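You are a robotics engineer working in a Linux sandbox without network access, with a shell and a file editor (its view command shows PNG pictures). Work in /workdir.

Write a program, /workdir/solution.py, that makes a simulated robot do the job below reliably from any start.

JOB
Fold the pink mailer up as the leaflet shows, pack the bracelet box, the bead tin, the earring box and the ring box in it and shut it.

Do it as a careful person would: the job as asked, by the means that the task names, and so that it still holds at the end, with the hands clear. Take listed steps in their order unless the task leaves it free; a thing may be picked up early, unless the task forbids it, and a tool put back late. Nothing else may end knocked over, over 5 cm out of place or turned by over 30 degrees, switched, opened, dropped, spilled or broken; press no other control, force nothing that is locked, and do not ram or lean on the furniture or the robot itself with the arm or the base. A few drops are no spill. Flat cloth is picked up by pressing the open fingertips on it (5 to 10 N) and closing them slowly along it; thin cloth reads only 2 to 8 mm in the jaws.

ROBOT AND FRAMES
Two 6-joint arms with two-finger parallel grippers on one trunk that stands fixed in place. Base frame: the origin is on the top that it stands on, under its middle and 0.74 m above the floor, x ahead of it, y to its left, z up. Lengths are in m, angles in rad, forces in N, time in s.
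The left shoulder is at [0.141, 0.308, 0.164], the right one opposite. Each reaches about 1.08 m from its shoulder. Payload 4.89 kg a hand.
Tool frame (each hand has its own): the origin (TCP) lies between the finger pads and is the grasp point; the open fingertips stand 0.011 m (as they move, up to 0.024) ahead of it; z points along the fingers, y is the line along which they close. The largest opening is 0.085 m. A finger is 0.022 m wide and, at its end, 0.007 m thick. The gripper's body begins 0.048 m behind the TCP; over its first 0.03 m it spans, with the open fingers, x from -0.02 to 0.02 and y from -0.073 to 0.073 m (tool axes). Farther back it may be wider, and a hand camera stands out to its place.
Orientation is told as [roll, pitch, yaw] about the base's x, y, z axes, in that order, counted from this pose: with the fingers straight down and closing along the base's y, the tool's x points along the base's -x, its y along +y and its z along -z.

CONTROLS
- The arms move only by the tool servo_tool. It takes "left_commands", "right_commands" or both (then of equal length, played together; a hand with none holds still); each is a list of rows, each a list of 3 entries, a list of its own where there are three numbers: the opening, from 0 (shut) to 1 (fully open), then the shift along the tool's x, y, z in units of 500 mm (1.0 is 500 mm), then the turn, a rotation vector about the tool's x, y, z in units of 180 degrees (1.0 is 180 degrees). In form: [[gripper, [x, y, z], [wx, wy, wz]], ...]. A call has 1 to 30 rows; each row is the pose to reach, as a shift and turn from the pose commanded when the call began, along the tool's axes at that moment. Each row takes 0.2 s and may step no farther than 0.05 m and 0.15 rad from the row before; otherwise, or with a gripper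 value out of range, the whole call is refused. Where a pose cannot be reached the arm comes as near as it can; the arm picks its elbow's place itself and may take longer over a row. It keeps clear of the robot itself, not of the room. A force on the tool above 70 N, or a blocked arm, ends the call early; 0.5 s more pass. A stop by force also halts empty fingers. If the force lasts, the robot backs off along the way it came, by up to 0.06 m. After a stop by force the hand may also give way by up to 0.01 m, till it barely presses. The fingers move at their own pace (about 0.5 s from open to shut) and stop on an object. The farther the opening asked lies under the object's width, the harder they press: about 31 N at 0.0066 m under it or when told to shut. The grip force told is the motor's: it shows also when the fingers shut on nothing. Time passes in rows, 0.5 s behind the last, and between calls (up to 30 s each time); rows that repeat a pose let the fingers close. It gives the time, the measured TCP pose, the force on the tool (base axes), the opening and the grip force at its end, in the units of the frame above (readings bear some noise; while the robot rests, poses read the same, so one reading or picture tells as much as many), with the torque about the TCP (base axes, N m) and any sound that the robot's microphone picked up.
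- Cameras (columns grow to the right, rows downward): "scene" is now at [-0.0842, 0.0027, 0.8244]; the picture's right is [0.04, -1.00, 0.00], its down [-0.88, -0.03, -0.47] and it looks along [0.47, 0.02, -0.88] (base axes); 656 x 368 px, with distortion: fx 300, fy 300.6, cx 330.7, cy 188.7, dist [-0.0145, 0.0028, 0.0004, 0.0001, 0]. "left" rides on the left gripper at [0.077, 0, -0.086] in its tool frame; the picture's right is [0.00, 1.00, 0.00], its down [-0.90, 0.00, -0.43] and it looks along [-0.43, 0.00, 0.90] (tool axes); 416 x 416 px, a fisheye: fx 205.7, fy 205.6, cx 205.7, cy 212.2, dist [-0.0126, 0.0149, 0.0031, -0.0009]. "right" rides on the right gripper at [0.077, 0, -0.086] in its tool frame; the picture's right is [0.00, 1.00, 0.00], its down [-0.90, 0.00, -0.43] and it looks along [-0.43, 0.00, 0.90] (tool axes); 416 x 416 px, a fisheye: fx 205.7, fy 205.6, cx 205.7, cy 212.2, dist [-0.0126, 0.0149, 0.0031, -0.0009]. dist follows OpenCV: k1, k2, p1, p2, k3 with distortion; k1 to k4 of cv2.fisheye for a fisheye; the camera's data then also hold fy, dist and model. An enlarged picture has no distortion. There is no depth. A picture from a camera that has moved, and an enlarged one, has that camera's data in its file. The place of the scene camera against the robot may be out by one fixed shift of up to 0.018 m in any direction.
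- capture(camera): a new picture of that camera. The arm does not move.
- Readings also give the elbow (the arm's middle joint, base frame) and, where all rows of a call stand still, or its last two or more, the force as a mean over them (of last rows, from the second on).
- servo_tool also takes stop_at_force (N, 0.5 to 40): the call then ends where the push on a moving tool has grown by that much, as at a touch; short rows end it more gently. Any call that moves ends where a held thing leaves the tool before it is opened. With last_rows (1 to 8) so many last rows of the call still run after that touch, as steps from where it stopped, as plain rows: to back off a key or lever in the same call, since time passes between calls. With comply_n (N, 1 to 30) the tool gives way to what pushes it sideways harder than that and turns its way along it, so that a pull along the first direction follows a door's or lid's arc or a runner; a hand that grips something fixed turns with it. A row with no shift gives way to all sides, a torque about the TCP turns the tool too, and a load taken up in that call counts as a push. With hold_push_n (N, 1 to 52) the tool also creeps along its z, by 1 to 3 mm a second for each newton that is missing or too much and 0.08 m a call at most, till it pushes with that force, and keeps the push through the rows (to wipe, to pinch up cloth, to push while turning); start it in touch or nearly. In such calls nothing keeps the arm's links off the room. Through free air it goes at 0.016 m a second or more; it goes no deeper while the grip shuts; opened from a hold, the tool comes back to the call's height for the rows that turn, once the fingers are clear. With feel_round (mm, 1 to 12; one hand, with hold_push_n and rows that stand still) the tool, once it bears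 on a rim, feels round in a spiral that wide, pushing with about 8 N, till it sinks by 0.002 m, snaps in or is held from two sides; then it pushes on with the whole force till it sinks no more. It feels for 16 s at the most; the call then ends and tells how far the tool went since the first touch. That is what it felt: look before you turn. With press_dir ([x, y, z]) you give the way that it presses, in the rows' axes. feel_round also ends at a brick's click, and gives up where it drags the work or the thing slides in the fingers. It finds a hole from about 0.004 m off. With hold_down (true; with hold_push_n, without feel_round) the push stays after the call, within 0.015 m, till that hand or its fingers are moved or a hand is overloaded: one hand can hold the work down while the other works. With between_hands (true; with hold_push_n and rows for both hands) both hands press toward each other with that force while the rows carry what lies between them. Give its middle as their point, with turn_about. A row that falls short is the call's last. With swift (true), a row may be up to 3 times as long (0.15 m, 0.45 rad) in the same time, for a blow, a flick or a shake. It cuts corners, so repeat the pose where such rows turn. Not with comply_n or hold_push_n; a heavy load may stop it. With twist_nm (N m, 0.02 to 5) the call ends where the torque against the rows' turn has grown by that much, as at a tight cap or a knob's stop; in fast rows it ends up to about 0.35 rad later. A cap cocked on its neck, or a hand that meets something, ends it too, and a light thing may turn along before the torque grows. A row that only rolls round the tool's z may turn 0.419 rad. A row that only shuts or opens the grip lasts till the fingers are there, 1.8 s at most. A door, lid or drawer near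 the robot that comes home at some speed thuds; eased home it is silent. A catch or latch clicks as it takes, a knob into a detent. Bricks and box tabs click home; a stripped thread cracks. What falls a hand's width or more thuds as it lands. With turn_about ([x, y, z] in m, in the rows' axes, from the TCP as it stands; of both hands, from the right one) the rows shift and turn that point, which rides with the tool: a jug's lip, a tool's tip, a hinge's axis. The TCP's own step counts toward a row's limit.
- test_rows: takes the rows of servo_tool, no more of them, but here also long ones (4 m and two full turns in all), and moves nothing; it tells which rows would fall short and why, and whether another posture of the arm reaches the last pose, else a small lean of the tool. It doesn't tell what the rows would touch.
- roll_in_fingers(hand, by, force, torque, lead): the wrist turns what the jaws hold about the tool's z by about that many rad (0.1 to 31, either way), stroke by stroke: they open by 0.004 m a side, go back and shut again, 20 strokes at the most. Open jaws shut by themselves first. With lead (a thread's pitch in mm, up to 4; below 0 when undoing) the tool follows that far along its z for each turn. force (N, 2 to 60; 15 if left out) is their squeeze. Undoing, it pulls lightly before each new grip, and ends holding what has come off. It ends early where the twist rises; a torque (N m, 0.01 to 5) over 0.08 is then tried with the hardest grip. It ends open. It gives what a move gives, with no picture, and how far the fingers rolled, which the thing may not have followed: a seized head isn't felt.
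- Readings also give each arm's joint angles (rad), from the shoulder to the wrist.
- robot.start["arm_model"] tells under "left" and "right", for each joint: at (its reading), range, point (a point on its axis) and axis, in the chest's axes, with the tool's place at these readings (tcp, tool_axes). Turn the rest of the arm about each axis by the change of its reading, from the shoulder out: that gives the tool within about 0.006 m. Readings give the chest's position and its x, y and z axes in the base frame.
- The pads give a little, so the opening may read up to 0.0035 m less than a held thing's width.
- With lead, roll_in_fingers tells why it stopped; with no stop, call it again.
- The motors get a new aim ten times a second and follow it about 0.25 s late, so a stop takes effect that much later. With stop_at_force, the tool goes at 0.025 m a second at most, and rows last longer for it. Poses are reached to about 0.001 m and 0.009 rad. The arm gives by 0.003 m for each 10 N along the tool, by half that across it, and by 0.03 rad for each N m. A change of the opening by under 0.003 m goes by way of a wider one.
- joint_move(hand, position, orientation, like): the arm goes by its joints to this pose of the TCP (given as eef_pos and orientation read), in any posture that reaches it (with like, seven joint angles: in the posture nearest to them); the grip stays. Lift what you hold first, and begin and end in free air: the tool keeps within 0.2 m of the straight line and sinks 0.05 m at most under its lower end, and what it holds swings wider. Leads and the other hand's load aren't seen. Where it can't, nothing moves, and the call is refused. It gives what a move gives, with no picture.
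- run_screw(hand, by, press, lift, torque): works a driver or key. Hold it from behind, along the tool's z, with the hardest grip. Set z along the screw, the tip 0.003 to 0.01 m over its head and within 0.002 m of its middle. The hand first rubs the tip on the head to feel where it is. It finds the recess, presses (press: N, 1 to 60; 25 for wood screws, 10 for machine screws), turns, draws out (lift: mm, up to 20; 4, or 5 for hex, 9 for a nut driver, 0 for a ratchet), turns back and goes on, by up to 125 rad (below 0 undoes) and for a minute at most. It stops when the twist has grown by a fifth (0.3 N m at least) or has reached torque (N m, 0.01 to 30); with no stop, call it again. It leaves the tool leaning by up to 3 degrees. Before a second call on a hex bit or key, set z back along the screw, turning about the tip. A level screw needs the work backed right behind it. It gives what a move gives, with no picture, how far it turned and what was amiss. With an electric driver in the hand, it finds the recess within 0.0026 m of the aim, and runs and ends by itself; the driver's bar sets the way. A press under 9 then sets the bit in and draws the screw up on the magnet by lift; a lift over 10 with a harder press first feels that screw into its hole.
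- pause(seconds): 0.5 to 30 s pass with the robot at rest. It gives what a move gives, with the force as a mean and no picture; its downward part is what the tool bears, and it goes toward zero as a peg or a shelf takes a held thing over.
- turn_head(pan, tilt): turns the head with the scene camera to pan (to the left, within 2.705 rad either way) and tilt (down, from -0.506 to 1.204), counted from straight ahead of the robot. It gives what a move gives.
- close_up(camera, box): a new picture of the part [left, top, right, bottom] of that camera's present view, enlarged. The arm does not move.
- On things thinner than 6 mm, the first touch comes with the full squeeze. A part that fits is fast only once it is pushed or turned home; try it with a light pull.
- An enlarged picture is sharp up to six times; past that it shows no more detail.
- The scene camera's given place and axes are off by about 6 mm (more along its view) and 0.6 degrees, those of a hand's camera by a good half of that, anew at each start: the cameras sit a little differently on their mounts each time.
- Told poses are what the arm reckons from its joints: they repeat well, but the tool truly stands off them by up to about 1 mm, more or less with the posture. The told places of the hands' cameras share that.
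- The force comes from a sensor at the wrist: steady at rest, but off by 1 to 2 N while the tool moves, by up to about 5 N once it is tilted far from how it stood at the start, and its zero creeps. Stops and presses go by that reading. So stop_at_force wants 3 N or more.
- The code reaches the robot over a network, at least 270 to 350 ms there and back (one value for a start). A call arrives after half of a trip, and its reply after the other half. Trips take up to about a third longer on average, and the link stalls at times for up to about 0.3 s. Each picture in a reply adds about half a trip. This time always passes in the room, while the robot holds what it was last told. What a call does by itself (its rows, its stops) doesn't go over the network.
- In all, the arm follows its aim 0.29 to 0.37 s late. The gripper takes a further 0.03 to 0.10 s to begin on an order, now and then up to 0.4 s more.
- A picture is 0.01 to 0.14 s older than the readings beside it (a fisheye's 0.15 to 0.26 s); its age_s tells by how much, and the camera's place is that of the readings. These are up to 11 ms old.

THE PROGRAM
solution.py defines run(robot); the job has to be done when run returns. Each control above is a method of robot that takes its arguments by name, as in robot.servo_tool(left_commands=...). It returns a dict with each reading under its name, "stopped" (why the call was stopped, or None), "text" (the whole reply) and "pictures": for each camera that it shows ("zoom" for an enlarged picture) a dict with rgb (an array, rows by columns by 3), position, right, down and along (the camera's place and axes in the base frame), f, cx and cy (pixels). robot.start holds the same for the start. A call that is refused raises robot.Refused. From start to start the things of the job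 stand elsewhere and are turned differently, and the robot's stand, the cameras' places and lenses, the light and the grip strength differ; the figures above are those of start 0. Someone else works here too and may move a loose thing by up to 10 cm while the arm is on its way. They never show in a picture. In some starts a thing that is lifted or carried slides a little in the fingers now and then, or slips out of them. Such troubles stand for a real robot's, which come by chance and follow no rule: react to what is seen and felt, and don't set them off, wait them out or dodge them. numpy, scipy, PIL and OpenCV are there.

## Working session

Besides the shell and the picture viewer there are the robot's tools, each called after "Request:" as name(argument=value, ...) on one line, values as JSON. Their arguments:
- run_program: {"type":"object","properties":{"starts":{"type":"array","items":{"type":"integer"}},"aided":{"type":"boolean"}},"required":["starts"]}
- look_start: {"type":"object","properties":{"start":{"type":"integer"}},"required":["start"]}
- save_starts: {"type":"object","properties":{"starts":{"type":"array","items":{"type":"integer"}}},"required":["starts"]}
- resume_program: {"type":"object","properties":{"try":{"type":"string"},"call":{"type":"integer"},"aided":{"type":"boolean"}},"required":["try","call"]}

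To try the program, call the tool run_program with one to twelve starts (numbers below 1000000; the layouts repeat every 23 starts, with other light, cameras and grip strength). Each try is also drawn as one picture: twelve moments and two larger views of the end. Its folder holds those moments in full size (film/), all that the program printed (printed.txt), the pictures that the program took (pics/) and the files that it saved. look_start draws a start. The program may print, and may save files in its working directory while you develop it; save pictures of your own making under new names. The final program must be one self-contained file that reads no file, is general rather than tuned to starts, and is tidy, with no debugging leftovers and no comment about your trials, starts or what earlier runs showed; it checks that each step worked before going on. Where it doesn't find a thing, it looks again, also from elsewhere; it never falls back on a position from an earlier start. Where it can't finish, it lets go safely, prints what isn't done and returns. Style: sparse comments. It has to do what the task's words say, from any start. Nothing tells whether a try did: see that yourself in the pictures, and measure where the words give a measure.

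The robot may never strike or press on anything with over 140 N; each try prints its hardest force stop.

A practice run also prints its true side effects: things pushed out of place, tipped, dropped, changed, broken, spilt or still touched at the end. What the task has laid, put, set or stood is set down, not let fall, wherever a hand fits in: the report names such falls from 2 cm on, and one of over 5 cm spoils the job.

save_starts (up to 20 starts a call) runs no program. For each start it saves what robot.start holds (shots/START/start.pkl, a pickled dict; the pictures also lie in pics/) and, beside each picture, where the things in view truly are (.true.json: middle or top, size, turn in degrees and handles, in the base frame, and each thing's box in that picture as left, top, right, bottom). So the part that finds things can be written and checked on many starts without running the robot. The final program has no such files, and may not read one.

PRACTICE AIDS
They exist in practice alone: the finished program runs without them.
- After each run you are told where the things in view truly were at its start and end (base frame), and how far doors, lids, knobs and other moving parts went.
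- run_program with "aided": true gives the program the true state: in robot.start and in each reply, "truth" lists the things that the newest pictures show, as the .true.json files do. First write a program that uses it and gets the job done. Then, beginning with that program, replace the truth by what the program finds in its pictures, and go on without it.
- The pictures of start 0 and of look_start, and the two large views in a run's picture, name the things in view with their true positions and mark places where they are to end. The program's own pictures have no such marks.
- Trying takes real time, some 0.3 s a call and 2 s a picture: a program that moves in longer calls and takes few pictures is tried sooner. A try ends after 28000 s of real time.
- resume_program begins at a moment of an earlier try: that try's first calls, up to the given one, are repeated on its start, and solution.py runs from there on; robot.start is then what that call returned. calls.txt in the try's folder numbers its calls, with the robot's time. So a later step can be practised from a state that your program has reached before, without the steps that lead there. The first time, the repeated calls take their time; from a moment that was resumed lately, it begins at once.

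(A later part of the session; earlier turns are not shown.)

```bash
cd /workdir; ls; ls runs | tail -20; wc -l src/*.py dev/*.py
```

```text
dev
log.txt
m1.png
m2.png
pics
runs
shots
solution.py
src
start0
states.json
states.pkl
022_start13
022_start35
022_start58
022_start6
022_start7
023_start12
023_start35
024_start12
024_start13
024_start4
024_start6
025_start14
025_start2
025_start3
026_start12
026_start14
027_start14
028_start12
029_start12
030_start12
   237 src/a_geometry.py
    61 src/b_mailer.py
   151 src/c_motion.py
   296 src/d_steps.py
   175 src/e_plan.py
   180 src/h_job.py
    43 dev/base0.py
    74 dev/bot0.py
    81 dev/bot1.py
    34 dev/cal.py
    34 dev/cam.py
    34 dev/clear.py
     5 dev/d1.py
     7 dev/d2.py
     9 dev/dbg.py
    17 dev/diag.py
    23 dev/e.py
    35 dev/e1.py
    35 dev/e12.py
    15 dev/e2.py
     9 dev/f2.py
    37 dev/f3.py
    58 dev/fm.py
     9 dev/ik.py
    86 dev/kin.py
    22 dev/l1.py
    11 dev/l2.py
     8 dev/l3.py
    15 dev/loc.py
    16 dev/lrun.py
    47 dev/lt.py
    81 dev/o1.py
    21 dev/ops.py
     6 dev/p2.py
    26 dev/plan.py
     6 dev/r1.py
    56 dev/r2.py
    11 dev/r3.py
     9 dev/r4.py
   228 dev/sim.py
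   215 dev/sim_tabs.py
    33 dev/t1.py
    45 dev/t2.py
    15 dev/t3.py
     4 dev/v.py
    14 dev/why.py
    10 dev/world.py
    72 dev/x.py
    65 dev/x_old.py
  2781 total
```

```bash
cd /workdir; cat src/a_geometry.py src/b_mailer.py
```

```text
"""Folds the pink mailer, packs the four things in it and shuts it. Lengths are in mm, angles in degrees."""
import functools

import cv2
import numpy as np
from scipy import ndimage, optimize, sparse
from scipy.spatial import cKDTree
from scipy.spatial.transform import Rotation

HANDS = ('left', 'right')
OTHER = {'left': 'right', 'right': 'left'}
X, Y, Z = np.eye(3)
DOWN = np.diag([-1., 1., -1.])
FLIP_Y = np.array([1., -1., 1.])


class Failed(Exception):
    """A step cannot be done."""


def sin(a):
    return np.sin(np.radians(a))


def cos(a):
    return np.cos(np.radians(a))


def atan2(y, x):
    return np.degrees(np.arctan2(y, x))


def wrap(a, period=360):
    return (a + period / 2) % period - period / 2


def about(axis, a):
    """Rotations by the angles a about the x, y or z axis."""
    i, j = (axis + 1) % 3, (axis + 2) % 3
    R = np.zeros(np.shape(a) + (3, 3))
    R[..., axis, axis] = 1
    R[..., i, i] = R[..., j, j] = cos(a)
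    R[..., j, i] = sin(a)
    R[..., i, j] = -sin(a)
    return R


def rx(a):
    return about(0, a)


def ry(a):
    return about(1, a)


def rz(a):
    return about(2, a)


def rotvec(R):
    return cv2.Rodrigues(np.ascontiguousarray(R))[0].ravel()


def tool(camera, lean=0, toward=0):
    """Fingers down, the camera toward one azimuth and the wrist leaning toward another."""
    return rz(toward) @ ry(lean) @ rz(camera - toward + 180) @ DOWN


def tip_ahead(opening):
    return np.sqrt(57.15 ** 2 - (opening / 2 - 6) ** 2) - 32.83


class Pose:
    """A hand's fingertips, axes and opening."""

    def __init__(self, tip, R, opening=0):
        self.tip, self.R, self.opening = np.asarray(tip, float), R, opening

    @property
    def tcp(self):
        return self.tip - tip_ahead(self.opening) * self.R[:, 2]

    def shifted(self, x=0, y=0, z=0):
        return Pose(self.tip + (x, y, z), self.R, self.opening)

    def at(self, z):
        return self.shifted(z=z - self.tip[2])

    def back(self, by):
        return self.shifted(*(-by * self.R[:, 2]))

    def opened(self, opening):
        return Pose(self.tip, self.R, opening)

    def mirrored(self, sx=1, sy=1):
        s = np.array([sx, sy, 1.])
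        return Pose(self.tip * s, s[:, None] * self.R * (1, sx * sy, 1), self.opening)

    def placed(self, place):
        """From the frame that lies at place (x, y, yaw) to the frame around it."""
        R = rz(place[2])
        return Pose(R @ self.tip + (place[0], place[1], 0), R @ self.R, self.opening)

    def turned(self, R, point):
        return Pose(point + R @ (self.tip - point), R @ self.R, self.opening)

    def seen_from(self, place):
        return self.shifted(-place[0], -place[1]).placed((0, 0, -place[2]))

    def toward(self, other, u):
        turn = cv2.Rodrigues(u * rotvec(self.R.T @ other.R))[0]
        return Pose(self.tip + u * (other.tip - self.tip), self.R @ turn,
                    self.opening + u * (other.opening - self.opening))


def to_base(points, place):
    return np.asarray(points, float) @ rz(place[2]).T + (place[0], place[1], 0)


def to_local(points, place):
    return (np.asarray(points, float) - (place[0], place[1], 0)) @ rz(place[2])


def line(a, b, spacing):
    a, b = np.asarray(a, float), np.asarray(b, float)
    return np.linspace(a, b, int(np.ceil(np.linalg.norm(b - a) / spacing)) + 1)


def in_steps(poses, step, turn=8):
    """The poses after the first, with more between them."""
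    out = []
    for a, b in zip(poses, poses[1:]):
        angle = np.degrees(np.linalg.norm(rotvec(a.R.T @ b.R)))
        way = max(np.linalg.norm(b.tip - a.tip), np.linalg.norm(b.tcp - a.tcp) * min(1, step / 40))
        n = int(np.ceil(max(way / step, angle / turn, abs(b.opening - a.opening) / min(30, 1.5 * step), 0.5) - 1e-6))
        out += [a.toward(b, i / n) for i in range(1, n + 1)]
    return out


# The arms. The left one mirrors the right.

ARM_BASE = np.array([60., -420., 164.])
TOOL_ZERO = np.array([[-1., 0, 0], [0, 0, 1], [0, 1, 0]])
JOINT_MIN = np.array([-170, -95, 2, -66, 15, -175])
JOINT_MAX = np.array([170, 112, 164, 273, 165, 175])


def links(hand, q):
    """Points along the arm and the axes of its links, for rows of joint angles."""
    R1 = rz(q[:, 0])
    upper, lower = (R1 @ ry(q[:, 1]))[..., 2], (R1 @ ry(q[:, 1] + q[:, 2]))[..., 2]
    R4 = R1 @ ry(q[:, 1] + q[:, 2] - q[:, 3])
    R = R4 @ rx(-q[:, 4]) @ ry(q[:, 5]) @ TOOL_ZERO
    side, cross = R1[..., 1], R4[..., 0]
    shoulder = ARM_BASE + 138 * side
    elbow = ARM_BASE + 7 * side + 425 * upper
    forearm = elbow + 392 * lower
    wrist = forearm + 127 * side + 100 * cross
    parts = [shoulder, elbow, forearm, wrist, side, upper, lower, cross]
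    if hand == 'left':
        return [p * FLIP_Y for p in parts] + [FLIP_Y[:, None] * R * FLIP_Y]
    return parts + [R]


def forward(hand, q, opening):
    parts = links(hand, q)
    return [Pose(wrist + (242 + tip_ahead(w)) * R[:, 2], R, w)
            for wrist, R, w in zip(parts[3], parts[-1], np.broadcast_to(opening, len(q)))]


def inverse(hand, tcp, R):
    """Rows of joint angles with the elbow up; nan where a pose is out of reach."""
    if hand == 'left':
        tcp, R = tcp * FLIP_Y, FLIP_Y[:, None] * R * FLIP_Y
    w = tcp - 242 * R[..., 2] - ARM_BASE
    with np.errstate(invalid='ignore'):
        out = np.sqrt(w[:, 0] ** 2 + w[:, 1] ** 2 - 134 ** 2)
        q1 = wrap(atan2(w[:, 1], w[:, 0]) - atan2(134, out))
        R = rz(-q1) @ R
        q5 = np.degrees(np.arccos(np.clip(R[:, 1, 2], -1, 1)))
        pitch = atan2(-R[:, 0, 2], -R[:, 2, 2])
        a, b = out - 100 * cos(pitch), w[:, 2] + 100 * sin(pitch)
        q3 = np.degrees(np.arccos((a * a + b * b - 425 ** 2 - 392 ** 2) / (2 * 425 * 392)))
    q2 = atan2(a, b) - atan2(392 * sin(q3), 425 + 392 * cos(q3))
    E = rx(q5) @ ry(-pitch) @ R @ TOOL_ZERO.T
    return np.stack([q1, q2, q3, q2 + q3 - pitch, q5, atan2(E[:, 0, 2], E[:, 0, 0])], -1)


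def joints(hand, poses):
    return inverse(hand, np.array([p.tcp for p in poses]), np.array([p.R for p in poses]))


# Balls that fill an arm: (place along the link, radius).
SHOULDER = [(-60, 62), (-20, 62), (20, 62)]
UPPER_ARM = [(s, 52) for s in range(70, 400, 50)]
ELBOW = [(20, 57), (80, 57), (140, 57)]
FOREARM = [(s, 41) for s in range(60, 380, 40)]
WRIST_1 = [(s, 42) for s in (-20, 15, 50, 85, 120)]
WRIST_2 = [(-122, 42), (-78, 42), (-38, 42)]
BARREL = [(s, 41) for s in (-20, 10, 45, 80, 110, 135)]
MOUNTS = [((-38, 0, -96), 22), ((80, 0, -96), 22), ((52, 0, -110), 12), ((0, 20, -65), 22), ((0, -20, -65), 22)]
FINGER = [(4, 8, 11), (5, 24, 12), (16, 46, 17)]
ARM_BALLS = SHOULDER + UPPER_ARM + ELBOW + FOREARM + WRIST_1 + WRIST_2 + BARREL
RADII = np.array([b[-1] for b in ARM_BALLS + MOUNTS] + 2 * [18] + 2 * [f[-1] for f in FINGER], float)
INBOARD = len(SHOULDER + UPPER_ARM)
OUTBOARD = len(SHOULDER + UPPER_ARM + ELBOW + FOREARM + WRIST_1)
LINKS = len(ARM_BALLS) - len(BARREL)
GRIPPER = len(ARM_BALLS) - 3
FINGERS = len(RADII) - 2 * len(FINGER)


def balls(hand, q, opening):
    shoulder, elbow, forearm, wrist, side, upper, lower, cross, R = links(hand, q)
    w = np.broadcast_to(opening, len(q))[:, None]
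    along, across = R[..., 2], R[..., 1]
    tcp = wrist + 242 * along
    out = [start + s * way for group, start, way in (
        (SHOULDER, shoulder, side), (UPPER_ARM, shoulder, upper), (ELBOW, elbow, side), (FOREARM, elbow, lower),
        (WRIST_1, forearm, side), (WRIST_2, wrist, cross), (BARREL, wrist, along)) for s, _ in group]
    out += [tcp + R @ np.array(p, float) for p, _ in MOUNTS]
    out += [tcp + s * (45 + 0.15 * w) * across - 55 * along for s in (1, -1)]
    out += [tcp + s * (w / 2 + y) * across + (tip_ahead(w) - z) * along for s in (1, -1) for y, z, _ in FINGER]
    return np.stack(out, 1)


def gaps(a, radii_a, b, radii_b):
    """For each row, the least gap between two sets of balls."""
    square = (a * a).sum(-1)[..., :, None] + (b * b).sum(-1)[..., None, :] - 2 * a @ np.swapaxes(b, -1, -2)
    return (np.sqrt(np.maximum(square, 0)) - radii_a[:, None] - radii_b).min((-1, -2))


POST = [(line((0, 0, 10), (0, 0, 40), 15), 47), (line((-50, 0, 80), (50, 0, 80), 20), 28),
        (line((20, 0, 100), (-130, 0, 800), 25), 26), (line((-100, 0, 820), (-84, 0, 824), 20), 55)]
POST_BALLS = np.vstack([p for p, _ in POST])
POST_RADII = np.concatenate([np.full(len(p), r, float) for p, r in POST])
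PEDESTAL = {hand: line((60, y, 20), (60, y, 184), 45) for hand, y in zip(HANDS, (420, -420))}
PEDESTAL_RADII = np.array([75., 62, 62, 62, 62])


# The mailer, in its own frame: x to its right, y toward the lid.

def rectangle(x0, x1, y0, y1):
    return [(x0, y0), (x1, y0), (x1, y1), (x0, y1)]


def cut_blank():
    """name: (parent, outline, a point of the crease, its direction), parents first."""
    ear = [(83.5, 57.4), (131, 57.6), (135, 62), (135, 100), (110, 114), (83.5, 116.5)]
    wing = [(78, 120), (88, 122), (97, 127), (108, 136), (120, 149), (131, 167), (131, 204.5), (78, 223)]
    tuck = [(-73, 227.6), (73, 227.6), (73, 268), (68, 279), (57, 284.6), (-57, 284.6), (-68, 279), (-73, 268)]
    notch = [(10.5 * cos(a), 10.5 * sin(a) - 117.7) for a in range(0, 181, 30)]
    front = [(-83.5, -56), (83.5, -56), (83.5, -117.7)] + notch + [(-83.5, -117.7)]
    panels = {'base': (None, rectangle(-85.8, 85.8, -56, 56), (0, 0), X),
              'front': ('base', front, (0, -56), -X),
              'back': ('base', rectangle(-83.5, 83.5, 56, 118), (0, 56), X),
              'lid': ('back', rectangle(-78, 78, 118, 227.6), (0, 118), X),
              'tuck': ('lid', tuck, (0, 227.6), X)}
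    for s in (1, -1):
        for name, parent, outline, x in (
                ('front ear', 'front', [(x, -y) for x, y in ear], 83.5), ('back ear', 'back', ear, 83.5),
                ('wing', 'lid', wing, 78), ('outer', 'base', rectangle(85.8, 147.8, -56.6, 56.6), 85.8),
                ('top', ('outer', s), rectangle(147.8, 152.8, -54.5, 54.5), 147.8),
                ('inner', ('top', s), [(152.8, -54.5), (213.7, -52), (213.7, 52), (152.8, 54.5)], 152.8)):
            panels[name, s] = (parent, [(s * x, y) for x, y in outline], (s * x, 0), -s * Y)
    return panels


PANELS = cut_blank()


def panel_frames(angles):
    frames = {None: (np.eye(3), Z * 0.9)}
    for name, (parent, _, point, axis) in PANELS.items():
        R, t = frames[parent]
        turn = cv2.Rodrigues(np.radians(angles.get(name, 0)) * axis)[0]
        point = np.append(point, 0)
        frames[name] = (R @ turn, t + R @ (point - turn @ point))
    return frames


def outlines(angles):
    frames = panel_frames(angles)
    return {name: np.array(PANELS[name][1]) @ frames[name][0][:, :2].T + frames[name][1] for name in PANELS}


def filled(outline, spacing=14):
    outline = np.array(outline, np.float32)
    rim = np.vstack([line(a, b, spacing)[:-1] for a, b in zip(outline, np.roll(outline, -1, 0))])
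    grid = np.stack(np.meshgrid(*map(np.arange, outline.min(0), outline.max(0), (spacing, spacing))), -1).reshape(-1, 2)
    return np.vstack([rim] + [p for p in grid if cv2.pointPolygonTest(outline, tuple(map(float, p)), True) > 4])


PANEL_POINTS = {name: filled(panel[1]) for name, panel in PANELS.items()}


def surface(angles):
    frames = panel_frames(angles)
    return np.vstack([points @ frames[name][0][:, :2].T + frames[name][1] for name, points in PANEL_POINTS.items()])
```

```bash
cd /workdir; cat src/c_motion.py src/h_job.py
```

```text
# Moving the arms.

def own_room(hand, q, B):
    """For each row, the room to spare against the joints' ends, the arm itself, the post and the table."""
    outer, radii = B[:, OUTBOARD - 5:], RADII[OUTBOARD - 5:]
    room = np.min([
        10 * np.minimum(q - JOINT_MIN, JOINT_MAX - q).min(1),
        gaps(outer, radii, B[:, :INBOARD], RADII[:INBOARD]) - 30,
        gaps(outer, radii, PEDESTAL[hand], PEDESTAL_RADII) - 28,
        gaps(B, RADII, POST_BALLS, POST_RADII) - 16,
        (B[:, :GRIPPER, 2] - RADII[:GRIPPER]).min(1) - 40], 0)
    return np.nan_to_num(room, nan=-999)


def room_to(tree, B, radii=RADII):
    distance = tree.query(np.nan_to_num(B), distance_upper_bound=160)[0]
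    return (np.minimum(distance, 160) - radii).min(-1)


def room_between(A, B):
    """Arm against arm; two grippers may come closer than the links."""
    inner, outer = np.s_[..., :GRIPPER, :], np.s_[..., GRIPPER:, :]
    return np.minimum.reduce([gaps(A[inner], RADII[:GRIPPER], B, RADII) - 32,
                              gaps(A[outer], RADII[GRIPPER:], B[inner], RADII[:GRIPPER]) - 32,
                              gaps(A[outer], RADII[GRIPPER:], B[outer], RADII[GRIPPER:]) - 4])


def joint_line(a, b):
    return np.linspace(a, b, int(np.ceil(np.abs((b - a) * (2, 2, 2, 1, 1, 0.7)).max() / 4)) + 2)


class Arms:
    def __init__(self, robot):
        self.robot, self.reply = robot, robot.start
        self.aim = {hand: self.pose(hand) for hand in HANDS}
        self.random = np.random.default_rng(0)

    def call(self, control, **arguments):
        reply = getattr(self.robot, control)(**arguments)
        if 'left_eef_pos' in reply:
            self.reply = reply
        return reply

    def pose(self, hand):
        R = Rotation.from_euler('xyz', self.reply[hand + '_orientation']).as_matrix() @ DOWN
        opening = np.clip(1000 * self.reply[hand + '_grip_width'], 0, 85)
        return Pose(1000 * np.array(self.reply[hand + '_eef_pos']) + tip_ahead(opening) * R[:, 2], R, opening)

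    def force(self, hand):
        return np.array(self.reply[hand + '_wrist_force'])

    def balls(self, hand):
        return balls(hand, joints(hand, [self.aim[hand]]), self.aim[hand].opening)

    def play(self, paths, **options):
        """Plays rows of poses for one hand or both. Returns what the microphone and the stops told."""
        count = max(map(len, paths.values()))
        paths = {hand: path + path[-1:] * (count - len(path)) for hand, path in paths.items()}
        text, done = '', 0
        while done < count:
            rows, first = {hand: [] for hand in paths}, done
            for i in range(first, min(count, first + 30)):
                turns = {hand: rotvec(self.aim[hand].R.T @ path[i].R) for hand, path in paths.items()}
                if max(map(np.linalg.norm, turns.values())) > 2.4:
                    break
                for hand, path in paths.items():
                    shift = self.aim[hand].R.T @ (path[i].tcp - self.aim[hand].tcp) / 500
                    grip = float(np.clip(path[i].opening / 85, 0, 1))
                    rows[hand].append([grip, shift.tolist(), (turns[hand] / np.pi).tolist()])
                done = i + 1
            reply = self.call('servo_tool', **{hand + '_commands': r for hand, r in rows.items()}, **options)
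            text += reply['text']
            for hand, path in paths.items():
                self.aim[hand] = path[done - 1]
            if reply['stopped'] or 'out of reach' in reply['text']:
                meant = dict(self.aim)
                for hand in HANDS if reply['stopped'] else paths:
                    now, opening = self.pose(hand), self.aim[hand].opening
                    self.aim[hand] = Pose(now.tcp + tip_ahead(opening) * now.R[:, 2], now.R, opening)
                if 'left the tool' in reply['text']:
                    first += int(reply['stopped'].split()[3]) - 1
                    rest = {hand: paths[hand][first:] if hand in paths else [meant[hand]] for hand in HANDS}
                    return text + self.play({hand: in_steps([self.aim[hand]] + rest[hand], 48, 8.5) for hand in HANDS})
                if reply['stopped'] and 'stop_at_force' in options:
                    break
                raise Failed('a move fell short: %s' % (reply['stopped'] or 'out of reach'))
        return text

    def move(self, hand, poses, step=40, turn=8, **options):
        return self.play({hand: in_steps([self.aim[hand]] + list(poses), step, turn)}, **options)

    def route(self, hand, goal, obstacles, other):
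        """Joint angles of a free way to the goal, or None."""
        def plain_room(B, q):
            """Each ball's room, and in the last column that of the whole arm against the robot."""
            return np.column_stack([room_to(obstacles, B[..., None, :], RADII[:, None]) - 16,
                                    np.minimum(own_room(hand, q, B), room_between(B, other) - 6)])

        def room(q):
            """What the ends lack in room is forgiven only near them."""
            B = balls(hand, q, opening)
            away = np.linalg.norm(B[:, None] - ends, axis=-1)
            away = np.concatenate([away, away.max(-1, keepdims=True)], -1)
            return (plain_room(B, q) + np.maximum(lack - 0.15 * np.maximum(away - 25, 0), 0).max(1)).min(1)

        def free(a, b):
            return room(joint_line(a, b)).min() > 0

        def length(*q):
            return sum(np.linalg.norm((b - a) * (1, 1, 1, 0.6, 0.6, 0.35)) for a, b in zip(q, q[1:]))

        start = self.aim[hand]
        opening = max(start.opening, goal.opening)
        a, b = joints(hand, [start, goal])
        ends = balls(hand, np.array([a, b]), opening)
        lack = 4 - plain_room(ends, np.array([a, b]))
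        if lack[1].max() > 45:
            return None
        if free(a, b):
            return [a, b]
        above = [joints(hand, [p.at(max(z, p.tip[2])) for z in (150, 220, 300)] + [p.back(70), p.back(160)])
                 for p in (start, goal)]
        middle = np.vstack(above + [(a + b) / 2])
        middle = middle[np.isfinite(middle).all(1)]
        for spread in (0, 12, 25, 40):
            picks = middle[self.random.integers(len(middle), size=60)]
            vias = picks + spread * self.random.normal(size=picks.shape) if spread else middle
            vias = vias[room(vias) > 0]
            firsts, lasts = [v for v in vias if free(a, v)], [v for v in vias if free(v, b)]
            ways = sorted(([a, u, v, b] for u in firsts for v in lasts), key=lambda way: length(*way))
            for way in ways[:60]:
                if free(way[1], way[2]):
                    return way
        return None

    def rows_along(self, hand, way, opening):
        q = np.vstack([np.linspace(a, b, int(np.abs(b - a).max() * 2) + 2) for a, b in zip(way, way[1:])])
        poses = forward(hand, q, np.linspace(self.aim[hand].opening, opening, len(q)))
        rows = [self.aim[hand]]
        for before, pose in zip(poses, poses[1:]):
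            if np.linalg.norm(pose.tcp - rows[-1].tcp) > 48 or np.linalg.norm(rotvec(rows[-1].R.T @ pose.R)) > 0.147:
                rows.append(before)
        return rows[1:] + poses[-1:]

    def travel(self, hand, goal, obstacles):
        way = self.route(hand, goal, obstacles, self.balls(OTHER[hand]))
        if way is not None:
            self.play({hand: self.rows_along(hand, way, goal.opening)})
        return way is not None


# The job.

CARD = 1.7
SETTING_TIME = 9


class Job(Arms):
    def __init__(self, robot):
        super().__init__(robot)
        self.shape, self.place, self.planner = {}, None, None

    def obstacles(self):
        """What stands on the table, and the mailer with some play in its lid."""
        back = self.shape.get('back', 0)
        card = [surface({**self.shape, 'back': back + play}) for play in ((-8, 0, 8) if back else (0,))]
        return cKDTree(np.vstack([self.planner.things, to_base(np.vstack(card), self.place)]))

    def park(self, hand, needed=None, places=()):
        """Goes to a pose that is clear of the other arm's needed balls and of the mailer at these places."""
        card = cKDTree(spread(rim([self.shape]), np.array([self.place, *places])).reshape(-1, 3))

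        def room(pose):
            B = balls(hand, joints(hand, [pose]), pose.opening)
            return min(room_to(card, B)[0], 30 if needed is None else room_between(needed, B).min(), 30)

        if needed is not None and room(self.aim[hand]) > 12:
            return True
        goals = [goal.opened(self.aim[hand].opening) for goal in PARKS[hand]]
        goals.sort(key=room, reverse=True)
        return any(self.travel(hand, goal, self.obstacles()) for goal in goals if room(goal) >= min(8, room(goals[0])))

    def reach(self, hand, goal, work=(), places=()):
        """Goes to the goal. The other arm makes way for that and for the poses of the work."""
        poses = [goal, *work]
        needed = balls(hand, joints(hand, poses), np.array([p.opening for p in poses]))
        if self.park(OTHER[hand], needed, places) and self.travel(hand, goal, self.obstacles()):
            return
        self.park_both()
        if not (self.park(OTHER[hand], needed, places) and self.travel(hand, goal, self.obstacles())):
            raise Failed('no free way for the %s arm' % hand)

    def park_both(self):
        for hand in 2 * HANDS:
            home = PARKS[hand][0]
            if np.linalg.norm(self.aim[hand].tip - home.tip) > 5:
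                self.travel(hand, home.opened(self.aim[hand].opening), self.obstacles())

    def hold_down(self, hand, hold):
        pose = hold.pose.placed(self.place)
        self.move(hand, [pose.back(7)])
        self.move(hand, [pose.back(-1)], 5)
        self.call('servo_tool', hold_push_n=hold.push, hold_down=True, **{hand + '_commands': 5 * [[pose.opening / 85, [0] * 3, [0] * 3]]})
        self.aim[hand] = self.pose(hand).opened(pose.opening)
        if np.linalg.norm(self.aim[hand].tip - pose.tip) > 7:
            raise Failed('the %s hand finds nothing to hold down' % hand)

    def brace(self, hand, hold):
        wall = min(self.shape['back'], 88)
        self.move(hand, [hold.at(wall, 4).placed(self.place)], 25)
        poses = [hold.at(wall + u * (92 - wall), -1 - 3 * u * u) for u in np.linspace(0, 1, 5)]
        self.move(hand, [p.placed(self.place) for p in poses], 3)

    def take_wall(self, hand, grip):
        pose = grip.at(self.shape['front']).placed(self.place)
        self.move(hand, [pose.opened(34)], 25)
        self.move(hand, 3 * [pose], 10)
        if not 0.5 < self.pose(hand).opening < 5:
            raise Failed('the %s hand missed the front wall' % hand)

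    def take_lid(self, hand, hold):
        lid = lid_angle(self.shape)
        self.move(hand, [hold.open.placed(self.place)], 25)
        self.move(hand, 2 * [hold.at(lid).placed(self.place)], 10)
        if not 0.5 < self.pose(hand).opening < 5:
            raise Failed('the %s hand missed the lid' % hand)
        self.move(hand, [hold.at(a).placed(self.place) for a in np.linspace(lid, HELD_LID, 6)], 10)
        self.shape.update(back=90, lid=HELD_LID)

    def let_go(self, hand, hold):
        if isinstance(hold, (Press, Rest)):
            pose = hold.pose.placed(self.place)
            self.move(hand, [pose.back(5), hold.poses[1].placed(self.place)])
        elif isinstance(hold, Brace):
            self.move(hand, [self.aim[hand].back(8), self.aim[hand].back(60)])
        elif isinstance(hold, Clamp):
            self.move(hand, [self.aim[hand].opened(64).back(d) for d in (6, 85)], 25)
        else:
            pose = self.aim[hand].opened(30)
            self.move(hand, [pose, pose, pose.back(70)], 30)

    def feel_table(self, hand):
        """Presses on the flat card under the fingers. Returns how much higher the table is than the arm reckons."""
        level = touching(*self.aim[hand].tip[:2], 0, self.aim[hand].R, self.aim[hand].opening)
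        self.move(hand, 2 * [level.shifted(z=-1)], 10)
        return self.pose(hand).tip[2] - level.tip[2] - CARD + 0.2

    def feel_edge(self, hand, touch):
        """How far a flat flap's edge lies from where the pose touch expects it."""
        out = (touch.tip - self.aim[hand].tip) * (1, 1, 0)
        out /= np.linalg.norm(out)
        z = self.feel_table(hand) + 0.3
        for start in (4, 10):
            outside = touch.shifted(*((1.2 + start) * out))
            self.move(hand, [self.aim[hand].at(6), outside.at(6), outside.at(z), outside.at(z)], 20)
            if self.pose(hand).tip[2] < z + 0.9:
                break
        free = self.force(hand)
        for d in np.arange(start - 1, -8, -1):
            self.move(hand, [touch.shifted(*((1.2 + d) * out)).at(z)])
            push = (self.force(hand) - free) @ out
            if push > 1.4:
                return (d + push / 4) * out + z * Z
        raise Failed('felt no edge')

    def follow(self, hand, way):
        """Plays the strokes. Returns what was heard and told."""
        offset, text = np.zeros(3), ''
        for stroke in way.strokes:
            if stroke.kind == 'edge':
                offset = self.feel_edge(hand, stroke.poses[0])
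            elif stroke.kind == 'table':
                offset = (self.feel_table(hand) + 0.1) * Z
                self.move(hand, [self.aim[hand].shifted(z=7), stroke.poses[0].shifted(z=6)], 20)
            text += self.move(hand, [p.shifted(*offset) for p in stroke.poses], stroke.step)
            if stroke.kind == 'set':
                self.call('pause', seconds=SETTING_TIME)
        return text

    def perform(self, hand, way, hold):
        helper, way = OTHER[hand], way.placed(self.place)
        held, above = (p.placed(self.place) for p in hold.poses)
        self.reach(helper, above, [held])
        if not self.travel(hand, way.poses[0], self.obstacles()):
            self.reach(hand, way.poses[0])
            self.reach(helper, above)
        if isinstance(hold, (Press, Rest)):
            self.hold_down(helper, hold)
        elif isinstance(hold, Brace):
            self.brace(helper, hold)
        elif isinstance(hold, Clamp):
            self.take_lid(helper, hold)
        else:
            self.take_wall(helper, hold)
        text = self.follow(hand, way)
        self.let_go(helper, hold)
        return text

    def carry(self, hand, grip, path):
        """Slides the mailer along the path by its front wall."""
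        along = [grip.at(self.shape['front']).placed(place) for place in path]
        self.reach(hand, along[0].opened(34).back(70), along, path)
        self.take_wall(hand, grip)
        self.move(hand, [p.shifted(z=3) for p in along] + along[-1:], 30, 6)
        self.place = path[-1]
        self.let_go(hand, grip)

    def make_room(self, tasks):
        if self.shape:
            return self.carry(*self.planner.new_place(tasks, self.shape, self.place))
        shove = self.planner.shove(tasks[0], self.place)
        if shove:
            hand, way = shove[0], shove[1].placed(self.place)
            self.reach(hand, way.poses[0], way.poses)
            self.follow(hand, way)
            self.place = shove[2]

    def fold(self, tasks):
        task = tasks[0]
        room, choice = self.planner.rate(task, self.shape, self.place[None])
        if room[0] < 2:
            self.make_room(tasks)
            self.locate()
            room, choice = self.planner.rate(task, self.shape, self.place[None])
        if choice[0] is None:
            raise Failed('no room for the ' + task.name)
        self.perform(*choice[0])
        self.shape.update(task.after)
        self.locate()
```

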